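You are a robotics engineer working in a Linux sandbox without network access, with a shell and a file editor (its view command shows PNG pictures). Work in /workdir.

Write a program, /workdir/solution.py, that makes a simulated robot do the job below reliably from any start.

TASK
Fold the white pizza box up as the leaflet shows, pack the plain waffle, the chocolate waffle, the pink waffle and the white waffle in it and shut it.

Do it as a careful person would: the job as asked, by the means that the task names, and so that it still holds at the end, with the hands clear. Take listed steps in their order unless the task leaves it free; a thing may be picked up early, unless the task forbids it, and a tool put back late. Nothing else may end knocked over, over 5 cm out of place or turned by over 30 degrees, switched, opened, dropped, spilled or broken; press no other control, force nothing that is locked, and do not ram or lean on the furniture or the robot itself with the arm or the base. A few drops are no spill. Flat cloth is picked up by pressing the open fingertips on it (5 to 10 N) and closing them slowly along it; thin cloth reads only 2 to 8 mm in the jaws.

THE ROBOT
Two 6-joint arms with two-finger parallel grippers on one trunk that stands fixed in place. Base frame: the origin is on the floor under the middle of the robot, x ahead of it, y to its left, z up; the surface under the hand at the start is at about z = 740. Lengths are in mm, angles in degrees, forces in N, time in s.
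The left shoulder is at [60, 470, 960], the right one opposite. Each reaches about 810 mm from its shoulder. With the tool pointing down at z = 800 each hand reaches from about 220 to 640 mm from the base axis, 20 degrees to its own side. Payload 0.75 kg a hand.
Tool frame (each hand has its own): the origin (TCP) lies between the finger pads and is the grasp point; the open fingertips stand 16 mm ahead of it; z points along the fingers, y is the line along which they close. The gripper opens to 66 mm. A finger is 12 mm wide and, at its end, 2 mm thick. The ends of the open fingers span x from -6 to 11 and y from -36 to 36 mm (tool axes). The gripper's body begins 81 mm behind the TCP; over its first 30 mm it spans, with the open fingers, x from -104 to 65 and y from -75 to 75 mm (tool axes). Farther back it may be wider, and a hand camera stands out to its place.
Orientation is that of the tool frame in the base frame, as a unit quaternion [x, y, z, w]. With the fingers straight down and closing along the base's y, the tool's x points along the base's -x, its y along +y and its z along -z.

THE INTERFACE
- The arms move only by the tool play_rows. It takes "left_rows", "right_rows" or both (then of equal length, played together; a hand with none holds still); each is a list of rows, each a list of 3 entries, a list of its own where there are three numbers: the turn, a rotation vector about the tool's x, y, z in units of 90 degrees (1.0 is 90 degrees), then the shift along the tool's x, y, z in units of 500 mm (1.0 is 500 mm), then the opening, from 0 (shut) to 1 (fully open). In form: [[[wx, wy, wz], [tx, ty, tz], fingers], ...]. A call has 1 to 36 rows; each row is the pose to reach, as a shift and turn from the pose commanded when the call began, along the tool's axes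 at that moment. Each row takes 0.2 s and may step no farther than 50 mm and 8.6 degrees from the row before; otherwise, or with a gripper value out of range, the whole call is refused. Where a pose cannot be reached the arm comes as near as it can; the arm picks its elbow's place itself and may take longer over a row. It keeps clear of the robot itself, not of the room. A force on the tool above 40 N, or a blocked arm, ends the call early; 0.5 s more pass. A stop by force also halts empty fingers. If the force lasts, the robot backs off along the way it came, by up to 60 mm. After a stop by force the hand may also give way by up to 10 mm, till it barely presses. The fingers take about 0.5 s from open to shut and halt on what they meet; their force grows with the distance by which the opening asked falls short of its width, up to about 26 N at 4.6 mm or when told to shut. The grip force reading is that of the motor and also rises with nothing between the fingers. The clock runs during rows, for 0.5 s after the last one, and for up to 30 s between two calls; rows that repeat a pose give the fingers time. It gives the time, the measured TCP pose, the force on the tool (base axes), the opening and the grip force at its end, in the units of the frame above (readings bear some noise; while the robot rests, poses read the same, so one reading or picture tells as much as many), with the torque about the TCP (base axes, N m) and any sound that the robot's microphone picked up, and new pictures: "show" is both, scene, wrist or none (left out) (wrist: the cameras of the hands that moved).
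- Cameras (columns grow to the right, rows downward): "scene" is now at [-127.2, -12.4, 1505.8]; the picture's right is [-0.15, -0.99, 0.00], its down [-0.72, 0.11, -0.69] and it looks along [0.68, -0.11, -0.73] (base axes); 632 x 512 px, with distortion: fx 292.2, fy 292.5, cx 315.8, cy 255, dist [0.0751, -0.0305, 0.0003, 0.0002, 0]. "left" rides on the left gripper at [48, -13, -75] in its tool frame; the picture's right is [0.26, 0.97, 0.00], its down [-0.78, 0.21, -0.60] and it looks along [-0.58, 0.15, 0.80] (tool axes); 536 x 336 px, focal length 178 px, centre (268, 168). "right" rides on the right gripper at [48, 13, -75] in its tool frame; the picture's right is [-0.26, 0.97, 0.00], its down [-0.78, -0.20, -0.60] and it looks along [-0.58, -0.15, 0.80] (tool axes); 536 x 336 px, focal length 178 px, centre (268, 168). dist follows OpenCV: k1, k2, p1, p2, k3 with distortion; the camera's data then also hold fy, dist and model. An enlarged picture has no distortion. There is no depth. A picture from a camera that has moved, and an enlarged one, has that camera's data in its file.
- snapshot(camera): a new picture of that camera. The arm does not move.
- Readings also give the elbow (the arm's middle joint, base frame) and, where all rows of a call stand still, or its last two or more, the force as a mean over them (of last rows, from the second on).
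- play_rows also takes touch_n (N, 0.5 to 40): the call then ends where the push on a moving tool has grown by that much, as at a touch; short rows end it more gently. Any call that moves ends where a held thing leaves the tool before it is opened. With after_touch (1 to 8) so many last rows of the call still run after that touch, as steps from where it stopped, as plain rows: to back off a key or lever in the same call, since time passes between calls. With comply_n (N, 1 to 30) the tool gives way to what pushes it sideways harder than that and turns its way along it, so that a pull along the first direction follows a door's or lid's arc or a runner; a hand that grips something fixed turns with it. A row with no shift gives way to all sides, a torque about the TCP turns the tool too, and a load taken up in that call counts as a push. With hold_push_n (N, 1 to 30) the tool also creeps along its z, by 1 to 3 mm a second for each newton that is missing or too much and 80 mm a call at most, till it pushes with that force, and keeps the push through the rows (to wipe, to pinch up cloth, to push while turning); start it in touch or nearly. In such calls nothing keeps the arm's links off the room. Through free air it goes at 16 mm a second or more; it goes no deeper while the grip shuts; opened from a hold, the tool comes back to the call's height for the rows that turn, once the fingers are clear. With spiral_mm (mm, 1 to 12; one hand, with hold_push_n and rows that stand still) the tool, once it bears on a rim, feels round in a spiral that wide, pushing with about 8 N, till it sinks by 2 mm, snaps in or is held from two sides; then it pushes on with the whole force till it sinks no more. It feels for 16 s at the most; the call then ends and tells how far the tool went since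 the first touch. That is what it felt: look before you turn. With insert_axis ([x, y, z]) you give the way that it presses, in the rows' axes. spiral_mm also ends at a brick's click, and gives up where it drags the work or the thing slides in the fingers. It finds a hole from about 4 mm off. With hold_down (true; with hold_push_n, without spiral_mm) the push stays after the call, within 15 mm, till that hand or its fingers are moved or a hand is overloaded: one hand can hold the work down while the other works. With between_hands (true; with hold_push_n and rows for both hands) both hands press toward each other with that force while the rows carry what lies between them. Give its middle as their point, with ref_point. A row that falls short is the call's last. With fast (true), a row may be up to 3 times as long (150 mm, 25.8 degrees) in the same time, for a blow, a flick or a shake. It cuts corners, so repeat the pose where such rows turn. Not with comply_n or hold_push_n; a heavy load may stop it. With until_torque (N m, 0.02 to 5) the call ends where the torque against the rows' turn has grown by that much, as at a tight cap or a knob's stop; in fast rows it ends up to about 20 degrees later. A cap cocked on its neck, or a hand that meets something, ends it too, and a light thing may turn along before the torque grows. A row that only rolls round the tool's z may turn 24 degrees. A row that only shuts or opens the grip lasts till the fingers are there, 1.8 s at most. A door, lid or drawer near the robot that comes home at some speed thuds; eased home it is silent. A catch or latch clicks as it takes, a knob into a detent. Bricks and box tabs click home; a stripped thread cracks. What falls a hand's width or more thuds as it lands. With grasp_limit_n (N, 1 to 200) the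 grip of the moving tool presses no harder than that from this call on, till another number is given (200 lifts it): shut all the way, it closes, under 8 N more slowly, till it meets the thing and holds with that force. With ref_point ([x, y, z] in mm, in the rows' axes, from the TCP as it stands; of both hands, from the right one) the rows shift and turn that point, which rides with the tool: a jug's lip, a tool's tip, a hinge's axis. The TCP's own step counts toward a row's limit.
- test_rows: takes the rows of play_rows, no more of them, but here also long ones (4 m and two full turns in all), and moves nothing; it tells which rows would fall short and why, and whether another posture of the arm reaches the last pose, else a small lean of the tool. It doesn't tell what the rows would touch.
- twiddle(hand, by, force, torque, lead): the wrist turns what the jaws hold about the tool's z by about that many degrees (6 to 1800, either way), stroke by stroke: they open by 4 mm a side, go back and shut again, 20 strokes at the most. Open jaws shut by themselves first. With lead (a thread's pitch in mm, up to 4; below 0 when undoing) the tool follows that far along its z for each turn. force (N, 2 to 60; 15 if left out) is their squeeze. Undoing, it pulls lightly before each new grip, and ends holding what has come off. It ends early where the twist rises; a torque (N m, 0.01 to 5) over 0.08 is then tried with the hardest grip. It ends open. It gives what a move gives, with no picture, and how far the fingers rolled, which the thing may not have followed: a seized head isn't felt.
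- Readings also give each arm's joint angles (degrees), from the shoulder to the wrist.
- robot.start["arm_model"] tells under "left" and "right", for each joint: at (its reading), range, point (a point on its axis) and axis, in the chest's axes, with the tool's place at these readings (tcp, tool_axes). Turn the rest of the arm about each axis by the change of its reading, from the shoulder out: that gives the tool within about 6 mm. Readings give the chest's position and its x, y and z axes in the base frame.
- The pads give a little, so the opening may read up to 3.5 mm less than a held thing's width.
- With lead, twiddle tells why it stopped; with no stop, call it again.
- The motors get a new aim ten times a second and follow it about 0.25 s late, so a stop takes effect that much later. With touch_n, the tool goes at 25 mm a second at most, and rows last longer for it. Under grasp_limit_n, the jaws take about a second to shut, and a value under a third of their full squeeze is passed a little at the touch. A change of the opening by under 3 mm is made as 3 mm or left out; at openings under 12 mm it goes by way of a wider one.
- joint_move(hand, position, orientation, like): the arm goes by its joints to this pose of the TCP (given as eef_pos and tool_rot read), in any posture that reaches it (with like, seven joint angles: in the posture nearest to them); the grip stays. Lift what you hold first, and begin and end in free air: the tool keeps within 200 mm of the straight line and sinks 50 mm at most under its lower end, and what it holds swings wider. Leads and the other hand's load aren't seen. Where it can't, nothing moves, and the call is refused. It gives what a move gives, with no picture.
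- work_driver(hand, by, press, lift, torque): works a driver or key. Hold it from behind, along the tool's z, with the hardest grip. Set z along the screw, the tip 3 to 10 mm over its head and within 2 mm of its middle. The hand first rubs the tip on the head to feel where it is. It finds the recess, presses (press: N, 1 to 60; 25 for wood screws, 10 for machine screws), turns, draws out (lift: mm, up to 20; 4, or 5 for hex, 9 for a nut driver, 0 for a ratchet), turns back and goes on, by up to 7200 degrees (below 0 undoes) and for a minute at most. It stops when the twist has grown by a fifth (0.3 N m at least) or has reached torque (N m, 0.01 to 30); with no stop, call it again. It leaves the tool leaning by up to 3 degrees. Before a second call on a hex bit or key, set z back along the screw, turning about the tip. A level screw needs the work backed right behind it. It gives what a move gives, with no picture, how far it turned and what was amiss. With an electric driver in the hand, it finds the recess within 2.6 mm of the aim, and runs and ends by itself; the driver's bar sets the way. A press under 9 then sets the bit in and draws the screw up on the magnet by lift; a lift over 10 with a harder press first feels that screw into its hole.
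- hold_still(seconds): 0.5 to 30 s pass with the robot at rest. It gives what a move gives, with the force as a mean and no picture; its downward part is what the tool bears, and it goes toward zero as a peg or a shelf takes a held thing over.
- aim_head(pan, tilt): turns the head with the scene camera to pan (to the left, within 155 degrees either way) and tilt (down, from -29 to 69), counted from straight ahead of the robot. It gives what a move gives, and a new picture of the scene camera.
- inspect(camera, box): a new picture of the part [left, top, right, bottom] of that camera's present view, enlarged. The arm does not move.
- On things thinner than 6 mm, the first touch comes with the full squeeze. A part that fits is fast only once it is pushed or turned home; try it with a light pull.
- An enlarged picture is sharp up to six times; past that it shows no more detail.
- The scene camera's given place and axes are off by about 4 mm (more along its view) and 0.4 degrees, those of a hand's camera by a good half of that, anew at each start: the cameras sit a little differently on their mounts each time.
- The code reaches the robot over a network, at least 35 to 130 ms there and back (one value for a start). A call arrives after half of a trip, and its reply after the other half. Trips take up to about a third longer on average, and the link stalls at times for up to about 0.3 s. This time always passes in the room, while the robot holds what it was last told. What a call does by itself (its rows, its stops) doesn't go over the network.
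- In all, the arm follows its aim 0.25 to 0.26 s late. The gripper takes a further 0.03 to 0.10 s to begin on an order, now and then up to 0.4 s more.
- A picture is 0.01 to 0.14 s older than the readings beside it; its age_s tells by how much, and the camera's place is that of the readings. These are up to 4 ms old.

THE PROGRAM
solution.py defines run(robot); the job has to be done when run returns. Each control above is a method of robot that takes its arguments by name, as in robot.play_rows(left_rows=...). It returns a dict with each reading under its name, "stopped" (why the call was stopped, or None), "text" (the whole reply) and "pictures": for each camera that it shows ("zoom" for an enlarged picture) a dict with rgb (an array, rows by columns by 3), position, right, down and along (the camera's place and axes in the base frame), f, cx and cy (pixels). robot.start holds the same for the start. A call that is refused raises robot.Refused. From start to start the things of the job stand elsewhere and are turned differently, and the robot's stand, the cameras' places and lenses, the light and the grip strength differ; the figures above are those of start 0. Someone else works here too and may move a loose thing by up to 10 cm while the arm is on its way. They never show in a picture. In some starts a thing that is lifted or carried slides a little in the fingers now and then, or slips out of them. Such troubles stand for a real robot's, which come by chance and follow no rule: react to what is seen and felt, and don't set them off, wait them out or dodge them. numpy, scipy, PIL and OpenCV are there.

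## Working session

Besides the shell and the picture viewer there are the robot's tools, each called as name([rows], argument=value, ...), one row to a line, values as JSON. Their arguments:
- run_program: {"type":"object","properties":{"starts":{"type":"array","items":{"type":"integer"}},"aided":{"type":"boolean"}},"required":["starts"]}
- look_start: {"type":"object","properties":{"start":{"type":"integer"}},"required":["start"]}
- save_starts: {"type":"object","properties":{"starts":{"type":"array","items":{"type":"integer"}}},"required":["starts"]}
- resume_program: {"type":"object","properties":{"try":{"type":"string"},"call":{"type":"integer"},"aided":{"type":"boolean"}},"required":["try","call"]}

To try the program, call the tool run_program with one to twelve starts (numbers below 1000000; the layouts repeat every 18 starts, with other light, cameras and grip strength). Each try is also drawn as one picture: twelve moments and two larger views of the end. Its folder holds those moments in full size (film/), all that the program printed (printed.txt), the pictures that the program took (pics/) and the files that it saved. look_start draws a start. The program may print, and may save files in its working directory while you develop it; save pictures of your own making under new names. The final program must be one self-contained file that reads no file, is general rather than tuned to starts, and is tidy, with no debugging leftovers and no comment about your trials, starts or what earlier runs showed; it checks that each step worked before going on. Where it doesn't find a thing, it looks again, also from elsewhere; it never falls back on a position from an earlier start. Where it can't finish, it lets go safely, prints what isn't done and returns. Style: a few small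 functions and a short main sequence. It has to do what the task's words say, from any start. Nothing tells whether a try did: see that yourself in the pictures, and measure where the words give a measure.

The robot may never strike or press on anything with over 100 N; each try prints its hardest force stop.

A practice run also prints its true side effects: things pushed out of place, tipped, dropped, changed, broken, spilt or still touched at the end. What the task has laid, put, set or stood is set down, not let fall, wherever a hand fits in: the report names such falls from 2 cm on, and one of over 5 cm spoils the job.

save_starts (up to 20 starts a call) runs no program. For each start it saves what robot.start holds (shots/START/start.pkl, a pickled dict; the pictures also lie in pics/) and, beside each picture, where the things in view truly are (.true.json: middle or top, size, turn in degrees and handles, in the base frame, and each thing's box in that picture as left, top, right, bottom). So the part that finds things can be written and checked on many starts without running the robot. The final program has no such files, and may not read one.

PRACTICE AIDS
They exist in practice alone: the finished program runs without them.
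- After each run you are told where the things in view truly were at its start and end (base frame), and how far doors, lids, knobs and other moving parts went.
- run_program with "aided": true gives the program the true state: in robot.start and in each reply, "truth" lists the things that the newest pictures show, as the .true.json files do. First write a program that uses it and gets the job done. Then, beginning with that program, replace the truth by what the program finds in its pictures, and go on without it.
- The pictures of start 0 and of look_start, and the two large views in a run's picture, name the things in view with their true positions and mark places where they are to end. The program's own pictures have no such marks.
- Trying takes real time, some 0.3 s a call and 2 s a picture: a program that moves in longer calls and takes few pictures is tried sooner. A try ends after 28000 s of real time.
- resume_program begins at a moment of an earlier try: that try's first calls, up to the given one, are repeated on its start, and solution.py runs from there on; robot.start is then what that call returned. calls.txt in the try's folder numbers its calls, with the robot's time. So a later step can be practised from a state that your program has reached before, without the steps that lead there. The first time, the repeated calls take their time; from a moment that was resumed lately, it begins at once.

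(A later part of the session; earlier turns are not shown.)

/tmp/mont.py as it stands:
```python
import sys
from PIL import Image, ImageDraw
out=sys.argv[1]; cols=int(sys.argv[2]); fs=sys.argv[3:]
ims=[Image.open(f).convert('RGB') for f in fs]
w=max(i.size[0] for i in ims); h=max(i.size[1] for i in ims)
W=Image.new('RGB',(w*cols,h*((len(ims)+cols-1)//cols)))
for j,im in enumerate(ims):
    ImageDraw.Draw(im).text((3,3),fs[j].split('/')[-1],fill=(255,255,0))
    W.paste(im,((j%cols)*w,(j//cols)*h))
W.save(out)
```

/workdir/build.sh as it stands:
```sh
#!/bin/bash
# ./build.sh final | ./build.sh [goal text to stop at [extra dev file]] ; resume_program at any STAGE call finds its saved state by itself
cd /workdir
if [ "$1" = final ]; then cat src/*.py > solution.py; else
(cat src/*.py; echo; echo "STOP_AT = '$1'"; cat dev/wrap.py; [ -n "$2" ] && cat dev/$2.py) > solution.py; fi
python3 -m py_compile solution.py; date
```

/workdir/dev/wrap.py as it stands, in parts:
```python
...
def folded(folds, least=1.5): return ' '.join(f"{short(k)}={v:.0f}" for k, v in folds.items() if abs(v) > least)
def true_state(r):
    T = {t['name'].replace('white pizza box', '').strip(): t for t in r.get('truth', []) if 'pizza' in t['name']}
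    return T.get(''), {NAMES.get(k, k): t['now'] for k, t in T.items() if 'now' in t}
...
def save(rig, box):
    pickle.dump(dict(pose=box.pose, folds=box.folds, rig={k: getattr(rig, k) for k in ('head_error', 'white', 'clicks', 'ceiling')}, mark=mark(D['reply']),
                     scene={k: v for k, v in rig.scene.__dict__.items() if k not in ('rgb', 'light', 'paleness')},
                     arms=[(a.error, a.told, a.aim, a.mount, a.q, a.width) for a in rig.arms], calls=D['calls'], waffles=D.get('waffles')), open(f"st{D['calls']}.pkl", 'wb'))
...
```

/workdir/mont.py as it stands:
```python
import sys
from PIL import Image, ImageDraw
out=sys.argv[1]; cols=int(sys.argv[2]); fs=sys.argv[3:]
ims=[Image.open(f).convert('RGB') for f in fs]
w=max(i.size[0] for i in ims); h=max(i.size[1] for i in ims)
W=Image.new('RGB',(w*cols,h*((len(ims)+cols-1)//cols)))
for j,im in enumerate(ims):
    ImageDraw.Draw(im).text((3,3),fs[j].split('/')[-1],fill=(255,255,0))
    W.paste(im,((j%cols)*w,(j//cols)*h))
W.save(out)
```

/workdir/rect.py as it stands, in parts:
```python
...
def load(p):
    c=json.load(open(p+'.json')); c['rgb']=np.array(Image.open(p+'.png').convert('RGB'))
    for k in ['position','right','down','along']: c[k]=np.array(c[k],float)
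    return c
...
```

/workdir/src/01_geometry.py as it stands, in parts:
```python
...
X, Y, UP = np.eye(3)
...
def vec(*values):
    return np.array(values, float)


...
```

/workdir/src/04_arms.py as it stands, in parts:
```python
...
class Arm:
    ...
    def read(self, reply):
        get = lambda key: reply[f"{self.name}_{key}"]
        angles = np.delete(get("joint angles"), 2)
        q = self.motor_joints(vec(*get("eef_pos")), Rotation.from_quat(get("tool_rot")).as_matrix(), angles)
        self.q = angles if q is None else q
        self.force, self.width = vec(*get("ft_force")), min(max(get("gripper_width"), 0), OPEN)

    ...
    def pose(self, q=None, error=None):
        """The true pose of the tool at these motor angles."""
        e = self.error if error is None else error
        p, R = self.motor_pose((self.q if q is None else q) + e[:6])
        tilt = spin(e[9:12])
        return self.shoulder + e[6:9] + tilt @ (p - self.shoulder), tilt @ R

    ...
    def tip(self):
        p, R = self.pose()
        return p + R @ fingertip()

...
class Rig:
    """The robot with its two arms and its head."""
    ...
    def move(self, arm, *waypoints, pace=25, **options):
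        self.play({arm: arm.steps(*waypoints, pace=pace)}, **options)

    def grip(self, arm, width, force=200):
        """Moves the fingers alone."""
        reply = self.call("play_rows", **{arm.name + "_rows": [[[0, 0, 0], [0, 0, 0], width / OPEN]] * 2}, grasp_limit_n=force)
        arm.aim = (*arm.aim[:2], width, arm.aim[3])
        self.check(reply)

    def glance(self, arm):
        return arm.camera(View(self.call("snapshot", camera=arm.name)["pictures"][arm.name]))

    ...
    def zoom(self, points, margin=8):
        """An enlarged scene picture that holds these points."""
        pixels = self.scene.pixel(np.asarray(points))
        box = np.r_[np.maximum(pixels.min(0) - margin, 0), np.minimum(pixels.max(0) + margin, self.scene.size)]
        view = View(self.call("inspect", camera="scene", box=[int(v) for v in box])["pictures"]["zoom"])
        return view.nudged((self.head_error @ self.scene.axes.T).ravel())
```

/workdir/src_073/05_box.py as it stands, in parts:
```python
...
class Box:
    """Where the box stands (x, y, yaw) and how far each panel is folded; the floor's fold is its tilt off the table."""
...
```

View /workdir/pics/m.png

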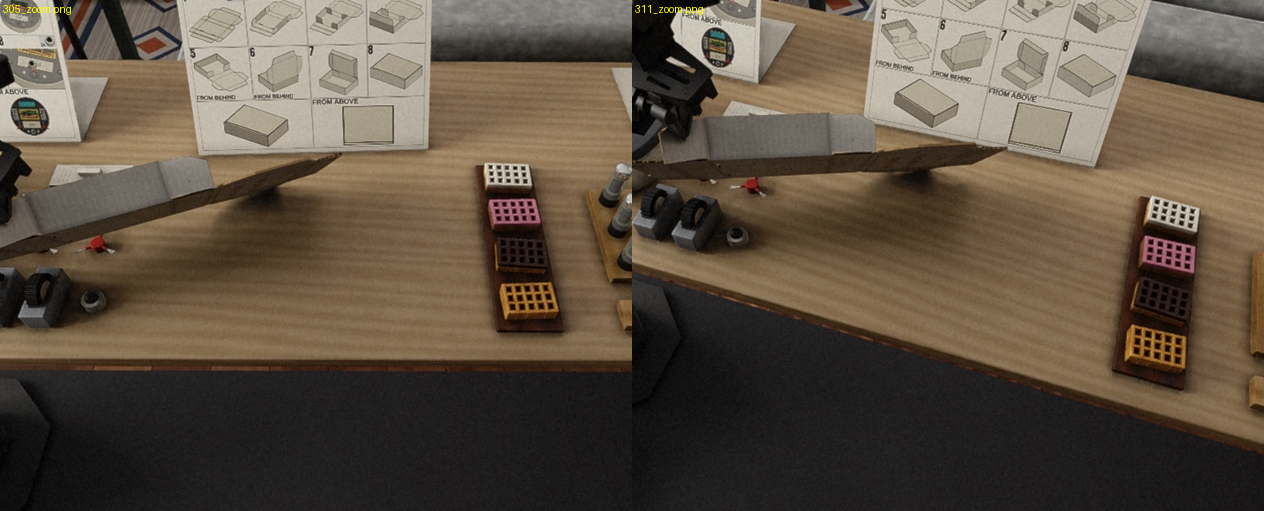

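```bash
cd /workdir; cat > dev/any.py <<'E'

# ======== resume at any call of the listed runs
def restore(robot, runs):
    import glob
    J = np.r_[robot.start['left_joint angles'], robot.start['right_joint angles']]
    best = min(((np.abs(np.r_[n[4]['left_joint angles'], n[4]['right_joint angles']] - J).max() + 0.01 * abs(n[4]['t'] - robot.start['t']), run, n)
                for run in runs for n in pickle.load(open(f'/workdir/runs/{run}/num.pkl', 'rb')) if 'left_joint angles' in n[4]), key=lambda x: x[0])
    _, run, n = best; print('restored', run, n[0], round(best[0], 2))
    S = max((S for S in (pickle.load(open(f, 'rb')) for f in glob.glob(f'/workdir/runs/{run}/st[0-9]*.pkl')) if S['calls'] <= n[0]), key=lambda S: S['calls'])
    class Stand:
        start = pickle.load(open('/workdir/shots/16/start.pkl', 'rb'))
        def __getattr__(self, k): return getattr(robot, k)
    rig = Rig(Stand()); rig.__dict__.update(S['rig']); rig.scene.__dict__.update(S['scene']); D['calls'] = n[0]; D['waffles'] = S['waffles']
    later = next(m for m in pickle.load(open(f'/workdir/runs/{run}/num.pkl', 'rb')) if m[0] == n[0] + 1)
    for a, s in zip(rig.arms, S['arms']):
        a.mount = s[3]; _, a.error, a.aim, a.told = later[3][a.name]; a.read(n[4])
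    return rig, Box(S['pose'], **S['folds']), run
def show(rig, tag, *arms):
    from PIL import Image
    for a in arms: Image.fromarray(rig.glance(a).rgb).save(f'x_{tag}_{a.name}.png')
    Image.fromarray(rig.zoom([a.tip() + d for a in arms for d in (vec(70, 70, 0), vec(-70, -70, 0), vec(70, -70, 40), vec(-70, 70, -40))]).rgb).save(f'x_{tag}_zoom.png')
    b, now = true_state(D['reply'])
    print(tag, *[f'{a.name} tip{a.tip()} F{a.force.round()} w{a.width}' for a in rig.arms], b and (b['centre'], b['yaw'], b['tilt']), folded(now))
E
cat > dev/x1.py <<'E'
exec(open('/workdir/dev/any.py').read())
def run(robot):
    rig, box, name = restore(robot, ['074_start119', '074_start121'])
    arm = rig.left if '119' in name else rig.right
    print('axes', arm.pose()[1].T.round(2).tolist())
    show(rig, 'a', arm)
    for tag, act in (('b', lambda: rig.grip(arm, 14)), ('c', lambda: rig.move(arm, (arm.aim[0] - 20 * arm.aim[1][:, 2],), pace=5)), ('d', lambda: rig.move(arm, (arm.aim[0] + 30 * UP,), pace=8))):
        try: act()
        except Trouble as e: print('T', str(e)[:70])
        show(rig, tag, arm)
E
./build.sh '' x1
```

```text
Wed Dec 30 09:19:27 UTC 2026
```

resume_program(try="074_start119", call=255, aided=true)

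```text
start 119: the program ran to its end; ended at 483 s after 11 calls; force stops 2, the hardest at 40 N; side effects: waffle box back is still touched; waffle box right front ear is still touched; waffle box lid is still touched; picture: runs/075_start119/film.png
truly, at the start (base frame, mm): white pizza box middle [401.0, 162.0, 741.0], turned 159.0 degrees; plain waffle middle [327.0, -236.0, 760.0], turned -87.0 degrees; white pizza box inside top [400.0, 161.0, 743.0], turned 159.0 degrees; chocolate waffle middle [411.0, -236.0, 760.0], turned -94.0 degrees; pink waffle middle [495.0, -237.0, 760.0], turned -88.0 degrees; white waffle middle [579.0, -238.0, 760.0], turned -92.0 degrees; power valve middle [465.0, -403.0, 792.0], turned -90.0 degrees; power valve middle [400.0, -403.0, 792.0], turned -90.0 degrees; power valve middle [530.0, -403.0, 792.0], turned -90.0 degrees; waffle board middle [453.0, -237.0, 745.0], turned -90.0 degrees; rectifier valve middle [465.0, -468.0, 792.0], turned -90.0 degrees; power valve middle [530.0, -468.0, 792.0], turned -90.0 degrees; valve block middle [465.0, -435.0, 748.0], turned -90.0 degrees; small valve middle [310.0, -395.0, 778.0], turned -90.0 degrees; small valve middle [400.0, -468.0, 778.0], turned -90.0 degrees; white pizza box back wall middle [364.0, 65.0, 741.0], turned to -0.0 degrees (shut 90.0, open 0.0)
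truly, at the end (base frame, mm): white pizza box middle [374.0, 220.0, 819.0], turned 180.0 degrees; plain waffle middle [327.0, -236.0, 760.0], turned -87.0 degrees; white pizza box inside top [374.0, 218.0, 819.0], turned 180.0 degrees; chocolate waffle middle [411.0, -236.0, 760.0], turned -94.0 degrees; white waffle middle [579.0, -238.0, 760.0], turned -92.0 degrees; white pizza box right front ear middle [302.0, 298.0, 927.0], turned to 0.5 degrees (shut 90.0, open 0.0); white pizza box back wall middle [359.0, 127.0, 780.0], turned to 30.0 degrees (shut 90.0, open 0.0); white pizza box left back ear middle [442.0, 140.0, 774.0], turned to 87.4 degrees (shut 90.0, open 0.0); white pizza box lid middle [360.0, 29.0, 786.0], turned to 6.7 degrees (shut 90.0, open 0.0); white pizza box right side middle [282.0, 208.0, 876.0], turned to 89.9 degrees (shut 90.0, open 0.0); white pizza box left side middle [482.0, 206.0, 801.0], turned to 87.8 degrees (shut 90.0, open 0.0); white pizza box front wall middle [394.0, 309.0, 869.0], turned to 0.0 degrees (shut 90.0, open 0.0); white pizza box wall top middle [399.0, 333.0, 883.0], turned to 0.0 degrees (shut 90.0, open 0.0); white pizza box inner wall middle [405.0, 357.0, 897.0], turned to 1.3 degrees (shut 90.0, open 0.0); white pizza box left lid wing middle [475.0, 25.0, 747.0], turned to 11.3 degrees (shut 90.0, open 0.0); white pizza box right back ear middle [256.0, 120.0, 829.0], turned to -13.4 degrees (shut 90.0, open 0.0)
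truly, parts that move: white pizza box back wall turns from 90 (shut) to 0 (open) degrees: -0 at the start, -0.3 to 30.2 on the way, 30 at the end; white pizza box right front ear turns from 90 (shut) to 0 (open) degrees: -0 at the start, -27.9 to 17.7 on the way, 0.5 at the end; white pizza box lid turns from 90 (shut) to 0 (open) degrees: -0 at the start, -0.1 to 6.7 on the way, 6.7 at the end; white pizza box right lid wing turns from 90 (shut) to 0 (open) degrees: 0 at the start, 0 to 0 on the way, 0 at the end; white pizza box right back ear turns from 90 (shut) to 0 (open) degrees: 0 at the start, -27.9 to 0 on the way, -13.4 at the end; white pizza box lid flap turns from 90 (shut) to 0 (open) degrees: 0 at the start, 0 to 0 on the way, 0 at the end; white pizza box left lid wing turns from 90 (shut) to 0 (open) degrees: 0 at the start, 0 to 11.3 on the way, 11.3 at the end; white pizza box left back ear turns from 90 (shut) to 0 (open) degrees: 0 at the start, -32.5 to 157.8 on the way, 87.4 at the end
restored 074_start119 255 0.0
axes [[-0.03, 0.99, -0.1], [1.0, 0.04, 0.07], [0.08, -0.1, -0.99]]
a left tip[296.4 285.2 885.9] F[-4.  3. -0.] w0.0 right tip[380.9 129.  762. ] F[2. 4. 0.] w0.0 ([379.0, 211.0, 798.0], 176.0, 30) rfe=4 back=24 lbe=87 lid=6 rs=104 rbe=-16 ls=88
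b left tip[296.3 284.6 885.9] F[-3.  3. -1.] w13.8 right tip[384.  127.6 762.4] F[2. 1. 1.] w0.0 ([385.0, 209.0, 798.0], 174.0, 30) rfe=3 back=24 lbe=87 rs=104 lid=6 rbe=-16 ls=88
c left tip[295.2 285.  901.2] F[  2.  -3. -10.] w14.0 right tip[379.9 132.  768.1] F[0. 1. 5.] w0.0 ([382.0, 214.0, 804.0], 176.0, 32) back=27 rfe=2 lbe=87 lid=6 rs=99 rbe=-16 ls=88
d left tip[294.3 285.2 930.9] F[ 2. -2. -9.] w13.8 right tip[388.9 131.1 775.6] F[ 2. -0.  8.] w0.0 ([374.0, 220.0, 819.0], 180.0, 37) back=30 lbe=87 lid=7 rs=90 ls=88 lw=11
```

resume_program(try="074_start121", call=412, aided=true)

```text
start 121: the program ran to its end; ended at 766 s after 11 calls; force stops 2, the hardest at 40 N; side effects: waffle box front is still touched; waffle box roll is still touched; waffle box inner is still touched; picture: runs/076_start121/film.png
truly, at the start (base frame, mm): white pizza box middle [462.0, 124.0, 741.0], turned 141.0 degrees; plain waffle middle [616.0, -270.0, 760.0], turned 96.0 degrees; white pizza box inside top [461.0, 123.0, 743.0], turned 141.0 degrees; chocolate waffle middle [532.0, -275.0, 760.0], turned 89.0 degrees; pink waffle middle [448.0, -279.0, 760.0], turned 95.0 degrees; white waffle middle [364.0, -284.0, 760.0], turned 91.0 degrees; small valve middle [360.0, -395.0, 778.0], turned -90.0 degrees; power valve middle [450.0, -403.0, 792.0], turned -90.0 degrees; small valve middle [360.0, -445.0, 778.0], turned -90.0 degrees; white pizza box back wall middle [396.0, 43.0, 741.0], turned to -0.0 degrees (shut 90.0, open 0.0); power valve middle [515.0, -403.0, 792.0], turned -90.0 degrees; white pizza box right back ear middle [294.0, 127.0, 741.0], turned to 0.0 degrees (shut 90.0, open 0.0); small valve block middle [360.0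, -445.0, 748.0], turned -90.0 degrees; waffle board middle [490.0, -277.0, 745.0], turned 93.0 degrees; small valve middle [450.0, -468.0, 778.0], turned -90.0 degrees; small valve middle [360.0, -495.0, 778.0], turned -90.0 degrees
truly, at the end (base frame, mm): white pizza box middle [398.0, 94.0, 743.0], turned -174.0 degrees; plain waffle middle [616.0, -270.0, 760.0], turned 96.0 degrees; white pizza box inside top [398.0, 92.0, 745.0], turned -174.0 degrees; chocolate waffle middle [532.0, -275.0, 760.0], turned 89.0 degrees; pink waffle middle [448.0, -279.0, 760.0], turned 95.0 degrees; white waffle middle [364.0, -284.0, 760.0], turned 91.0 degrees; white pizza box inner wall middle [391.0, 166.0, 770.0], turned to 100.1 degrees (shut 90.0, open 0.0); white pizza box front wall middle [391.0, 173.0, 769.0], turned to 90.4 degrees (shut 90.0, open 0.0); white pizza box wall top middle [391.0, 169.0, 794.0], turned to 80.4 degrees (shut 90.0, open 0.0); white pizza box right front ear middle [314.0, 162.0, 770.0], turned to 89.8 degrees (shut 90.0, open 0.0); white pizza box left front ear middle [468.0, 177.0, 768.0], turned to 89.9 degrees (shut 90.0, open 0.0); white pizza box right side middle [292.0, 83.0, 770.0], turned to 89.5 degrees (shut 90.0, open 0.0); white pizza box left side middle [505.0, 105.0, 767.0], turned to 88.9 degrees (shut 90.0, open 0.0); white pizza box right back ear middle [328.0, 11.0, 770.0], turned to 90.3 degrees (shut 90.0, open 0.0); white pizza box left back ear middle [485.0, 25.0, 768.0], turned to 87.1 degrees (shut 90.0, open 0.0); white pizza box back wall middle [409.0, -10.0, 743.0], turned to 0.3 degrees (shut 90.0, open 0.0)
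truly, parts that move: white pizza box back wall turns from 90 (shut) to 0 (open) degrees: -0 at the start, -0.5 to 3.7 on the way, 0.3 at the end; white pizza box right back ear turns from 90 (shut) to 0 (open) degrees: 0 at the start, -36.4 to 160.8 on the way, 90.3 at the end; white pizza box lid turns from 90 (shut) to 0 (open) degrees: -0 at the start, -0 to 0.1 on the way, -0 at the end; white pizza box right lid wing turns from 90 (shut) to 0 (open) degrees: 0 at the start, 0 to 0 on the way, 0 at the end; white pizza box left lid wing turns from 90 (shut) to 0 (open) degrees: 0 at the start, 0 to 0.1 on the way, 0.1 at the end; white pizza box lid flap turns from 90 (shut) to 0 (open) degrees: 0 at the start, 0 to 0 on the way, 0 at the end; white pizza box left back ear turns from 90 (shut) to 0 (open) degrees: 0 at the start, -28.3 to 156.4 on the way, 87.1 at the end; white pizza box right side turns from 90 (shut) to 0 (open) degrees: 0 at the start, 0 to 148.7 on the way, 89.5 at the end
restored 074_start121 412 0.0
axes [[-0.82, 0.58, -0.03], [0.42, 0.63, 0.65], [0.39, 0.52, -0.76]]
a left tip[428.5 185.3 756. ] F[-1.  0.  2.] w8.4 right tip[323.8 178.7 797.5] F[ -4. -11.   1.] w0.0 ([409.0, 112.0, 743.0], -176.0, 1) liner=100 front=90 ledge=80 rfe=90 lfe=90 rs=90 ls=89 rbe=90 lbe=87
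b left tip[426.9 183.5 756. ] F[-0. -2.  0.] w8.4 right tip[325.2 181.1 800.7] F[-1. -6.  1.] w13.7 ([408.0, 110.0, 742.0], -176.0, 0) liner=100 front=90 ledge=80 rfe=90 lfe=90 rs=90 ls=89 rbe=90 lbe=87
c left tip[418.5 172.7 756.1] F[-3. -5.  3.] w8.4 right tip[317.2 168.2 802. ] F[ 7. 20. -8.] w13.5 ([401.0, 99.0, 742.0], -175.0, 0) liner=100 front=90 ledge=80 rfe=90 lfe=90 rs=90 ls=89 rbe=90 lbe=87
d left tip[415.2 168.  756.7] F[-5. -6.  6.] w8.6 right tip[314.7 162.5 803.6] F[  8.  18. -17.] w13.7 ([398.0, 94.0, 743.0], -174.0, 1) liner=100 front=90 ledge=80 rfe=90 lfe=90 rs=90 ls=89 rbe=90 lbe=87
```

```bash
cd /workdir; ls runs/075_start119 runs/076_start121; python3 mont.py pics/m.png 2 runs/075_start119/x_a_left.png runs/075_start119/x_b_left.png runs/075_start119/x_a_zoom.png runs/075_start119/x_b_zoom.png;  python3 mont.py pics/m2.png 2 runs/076_start121/x_a_right.png runs/076_start121/x_b_right.png runs/076_start121/x_a_zoom.png runs/076_start121/x_b_zoom.png
```

```text
runs/075_start119:
calls.txt
film
film.png
pics
printed.txt
solution.py
trace.txt
x_a_left.png
x_a_zoom.png
x_b_left.png
x_b_zoom.png
x_c_left.png
x_c_zoom.png
x_d_left.png
x_d_zoom.png

runs/076_start121:
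calls.txt
film
film.png
pics
printed.txt
solution.py
trace.txt
x_a_right.png
x_a_zoom.png
x_b_right.png
x_b_zoom.png
x_c_right.png
x_c_zoom.png
x_d_right.png
x_d_zoom.png
```

View /workdir/pics/m.png

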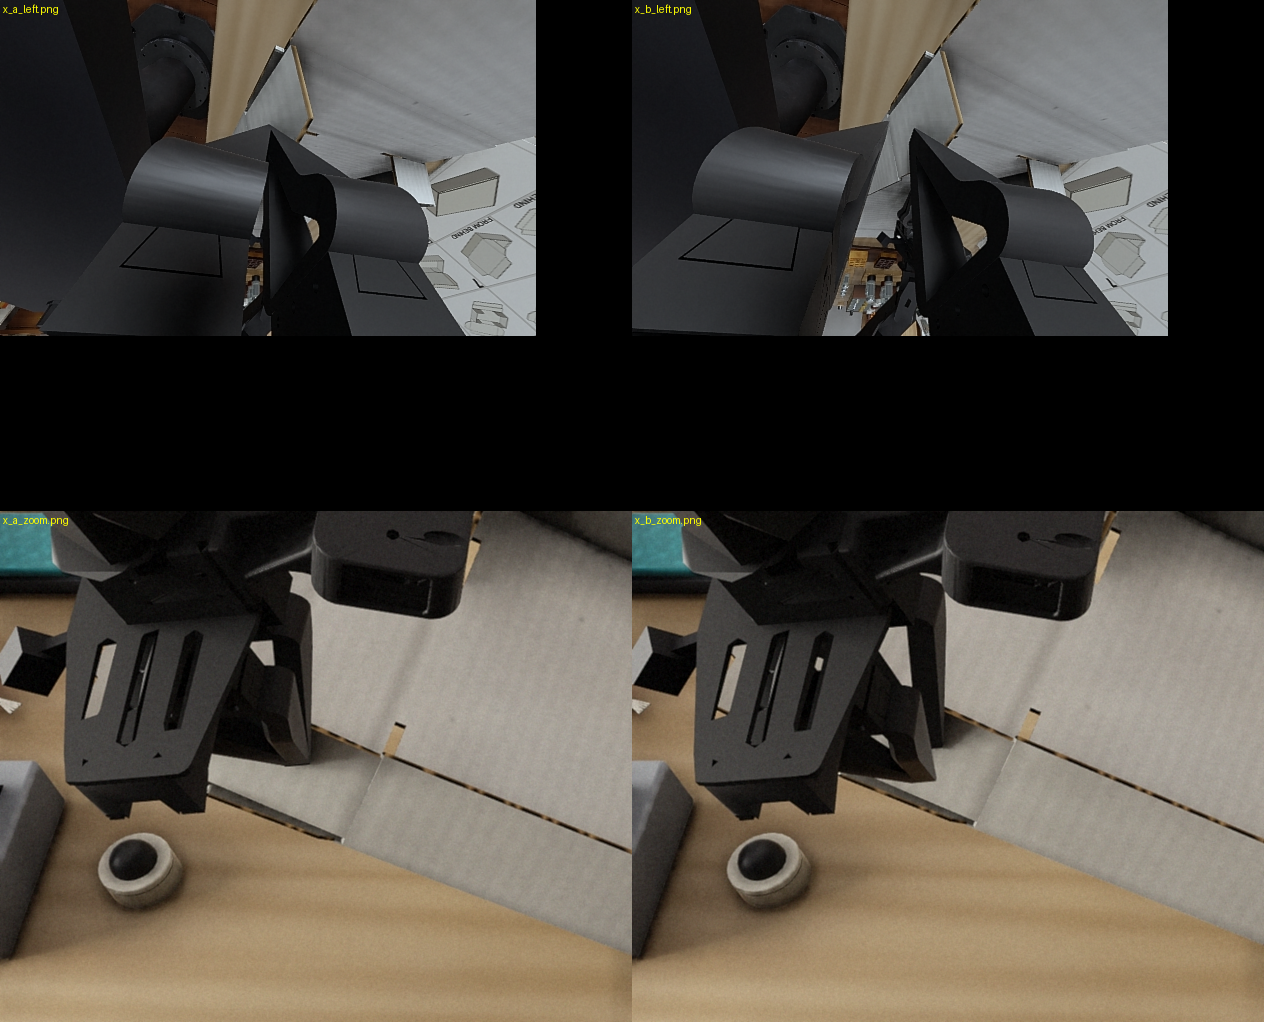

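View /workdir/pics/m2.png

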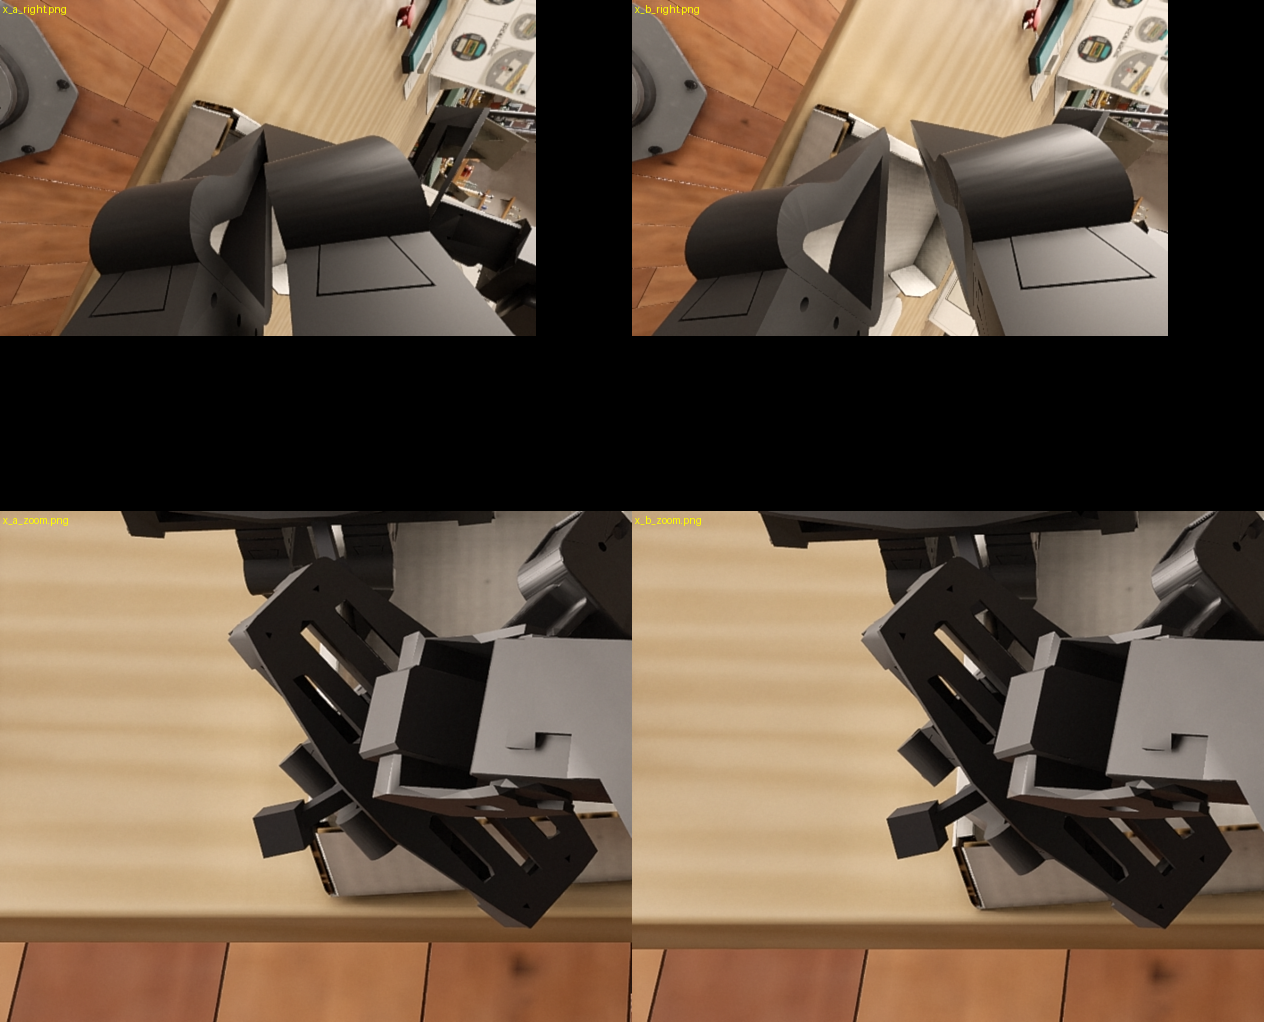

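```bash
cd /workdir; wc -l src/*.py; cat build.sh
```

```text
   85 src/01_geometry.py
   66 src/02_cameras.py
   65 src/03_blank.py
  252 src/04_arms.py
  249 src/05_box.py
  121 src/06_measuring.py
   90 src/07_planning.py
  158 src/08_moves.py
  249 src/09_folding.py
   86 src/10_lid.py
  177 src/11_waffles.py
   72 src/12_main.py
 1670 total
#!/bin/bash
# ./build.sh final | ./build.sh [goal text to stop at [extra dev file]] ; resume_program at any STAGE call finds its saved state by itself
cd /workdir
if [ "$1" = final ]; then cat src/*.py > solution.py; else
(cat src/*.py; echo; echo "STOP_AT = '$1'"; cat dev/wrap.py; [ -n "$2" ] && cat dev/$2.py) > solution.py; fi
python3 -m py_compile solution.py; date
```

```bash
cd /workdir; cat src/08_*.py
```

```text
# ---------------------------------------------------------------- basic moves

NEAR, FAR = 435, 385    # how far ahead the box stands for work on its near and on its far half
PACKING = (385, -62)


def come_down(rig, arm, p, R, width, height=65):
    """Brings the hand from its own side over a pose and lowers it there, the last millimetres slowly."""
    height = max(height, rig.ceiling - p[2])
    rig.jump(arm, arm.above(p, R, height + 55, 60), R)
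    rig.move(arm, (arm.above(p, R, height, 0), R, width), (), (p + 8 * UP,), pace=14)
    rig.move(arm, (p + UP,), (p,), pace=3)


def rise(rig, arm, least=65):
    p, R, *_ = arm.aim
    height = max(least, rig.ceiling - p[2])
    rig.move(arm, (None, None, None, FREE), (p + 5 * UP,), (arm.above(p, R, least, 0),), (arm.above(p, R, height, 0),),
             (arm.above(p, R, height + 45, 55),), pace=14)


def press(rig, arm, force):
    """Pushes down with about this force; the joints' friction adds a few newtons to the reading."""
    push = max(0.5 * force, -arm.aim[3][2])
    for _ in range(3):
        rig.move(arm, (None, None, None, -push * UP), (), pace=2)
        if arm.lag()[2] > 12:
            raise Trouble("there is nothing under the fingers")
        missing = force + 4 - arm.force[2]
        if abs(missing) < 3:
            break
        push = np.clip(push + 0.8 * missing, 0.2 * force, 1.4 * force)


def regain(rig, waypoints):
    """A slip stops both arms; takes them on to where they were to be."""
    for _ in range(6):
        with suppress(Slip):
            return rig.play({arm: arm.steps(*each, pace=8) for arm, each in waypoints.items()})
    raise Trouble("the card keeps slipping")


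def carry(rig, paths, most=6):
    """Leads the hands through steps against a springy load, pushing harder where they lag; backs out of a jam."""
    extra, held = dict.fromkeys(paths, FREE), {arm: arm.aim for arm in rig.arms}
    for first in range(1, max(map(len, paths.values())) + 3, 3):
        part = {arm: [path[min(k, len(path) - 1)] for k in range(first, first + 3)] for arm, path in paths.items()}
        part = {arm: [(p, R, width, push + extra[arm]) for p, R, width, push in part[arm]] for arm in paths}
        try:
            rig.play({arm: arm.steps(*part[arm], pace=12) for arm in paths})
            if max(np.hypot(*arm.force[:2]) for arm in paths) > 21:
                raise Trouble("the card has jammed")
        except Slip:
            regain(rig, {arm: part[arm][-1:] if arm in paths else [held[arm]] for arm in rig.arms})
        except Trouble:
            rig.play({arm: arm.steps(*[(*step[:3], FREE) for step in path[:first][::-1]], pace=12) for arm, path in paths.items()})
            raise
        for arm in paths:
            extra[arm] = capped(extra[arm] + 0.6 * arm.lacking(), most)


def let_go(rig):
    """Takes the hands off the work, back along their fingers, and parks them."""
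    for arm in sorted(rig.arms, key=lambda arm: -arm.width):
        p, R = arm.pose()
        if p[2] < TABLE + 200:
            with suppress(Trouble):
                rig.move(arm, (p, R, None, FREE))
                for width in (min(arm.width + 14, OPEN), OPEN) if arm.width > 1 else ():
                    rig.grip(arm, width)
            with suppress(Trouble):
                rig.move(arm, (p - 30 * R[:, 2], R), pace=10)
            with suppress(Trouble):
                rise(rig, arm)
    with suppress(Trouble):
        park(rig)


def achieve(rig, box, goal, done, act, guesses=(), tries=4):
    """Acts and looks until the goal is seen to be met; `act` is told how often it has been tried."""
    for tried in range(tries):
        if done():
            return
        try:
            act(tried)
        except Trouble:
            let_go(rig)
        look(rig, box, guesses)
    if not done():
        raise Trouble(f"could not {goal}")


def standing(box):
    return [name for name in ("left side", "right side", "front") if box.folds[name] > 66]


def tow(rig, box, goal):
    """Takes a standing wall between the fingers and draws the box by it to a goal (x, y, yaw, tilt of the floor)."""
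    change = vec(*(goal[:2] - box.pose[:2]), wrap(goal[2] - box.pose[2]), goal[3] - box.folds["floor"])
    count = int(max(np.abs(change * (1, 1, 2.5, 4)).max() / 10, 1)) + 1
    stages = [box.changed(["floor"], change * t) for t in np.linspace(0, 1, count)]

    def poses(name, along, aside, finger, stages):
        for stage in stages:
            crease, out, up = stage.crease(name, along)
            yield crease + 36 * up - 3 * (name == "front") * out, turn(out, aside) @ attitude(-up, finger * out)

    def cost(arm, name, along, aside, finger):
        first, *others, last = poses(name, along, aside, finger, stages[:-1:5] + stages[-1:])
        return (awkwardness(arm, [(*first, 46), *others, (*last, 32)]) + 0.3 * abs(aside) + 0.2 * abs(along)
                + 3 * min(box.folds[name] - 85, 0) + (20 if name == "front" else 2 * abs(change[3])))
    arm, *stance = easiest(product(rig.arms, standing(box), (0, 30, -30), range(-40, 41, 10), (-1, 1)), cost)
    path, (_, out, up) = list(poses(*stance, stages)), box.crease(stance[0])
    over = path[0][0] + 42 * polar(box.folds[stance[0]])[0] * out
    come_down(rig, arm, over + 35 * up, path[0][1], 38, 30)
    rig.move(arm, (over,), (), pace=6)
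    rig.move(arm, (*path[0], 0), (), (), (), (), (), grasp_limit_n=14 if stance[0] == "front" else 200)
    if not 0.8 < arm.width < 12:
        raise Trouble("the wall is not between the fingers")
    try:
        rig.move(arm, *path, (), pace=10)
    finally:
        p, R = arm.pose()
        box.pose = stages[np.argmin([np.linalg.norm(p - at) + np.linalg.norm(spin_of(R.T @ S)) for at, S in path])].pose
    rig.grip(arm, 32)
    rig.move(arm, (path[-1][0] + 35 * stages[-1].way(UP),), pace=10)
    rise(rig, arm)


def bring(rig, box, goal, tries=4):
    def there():
        return np.all(np.abs(vec(*(goal[:2] - box.pose[:2]), wrap(goal[2] - box.pose[2]), goal[3] - box.folds["floor"])) < (18, 18, 6, 10))
    achieve(rig, box, "move the box", lambda: there() or not standing(box), lambda _: tow(rig, box, goal), tries=tries)


def lid_is_left(box):
    return box.way(Y)[1] > 0


def station(rig, box, name):
    """Where the arms can best work on a panel, with all the card clear of the waffles."""
    far = name == "flap" or name.startswith("right" if lid_is_left(box) else "left")
    ahead = FAR if far else NEAR - 15 * (name == "liner")
    if not lid_is_left(box):
        aside = max(125, rig.clear + 328)
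        pose = ahead, aside, 180 + 0.4 * (aside - 120) * (name == "liner")
    elif box.folds["front"] > 80:
        pose = ahead, max(PACKING[1], rig.clear + 95), 0
    else:
        pose = ahead - 30, max(20, rig.clear + 197), 0
    return vec(*pose, box.rests()[-1].folds["floor"] * (PANELS[name][0] == "lid"))


def to_station(rig, box, name):
    with suppress(Trouble):
        bring(rig, box, station(rig, box, name), 2)
```

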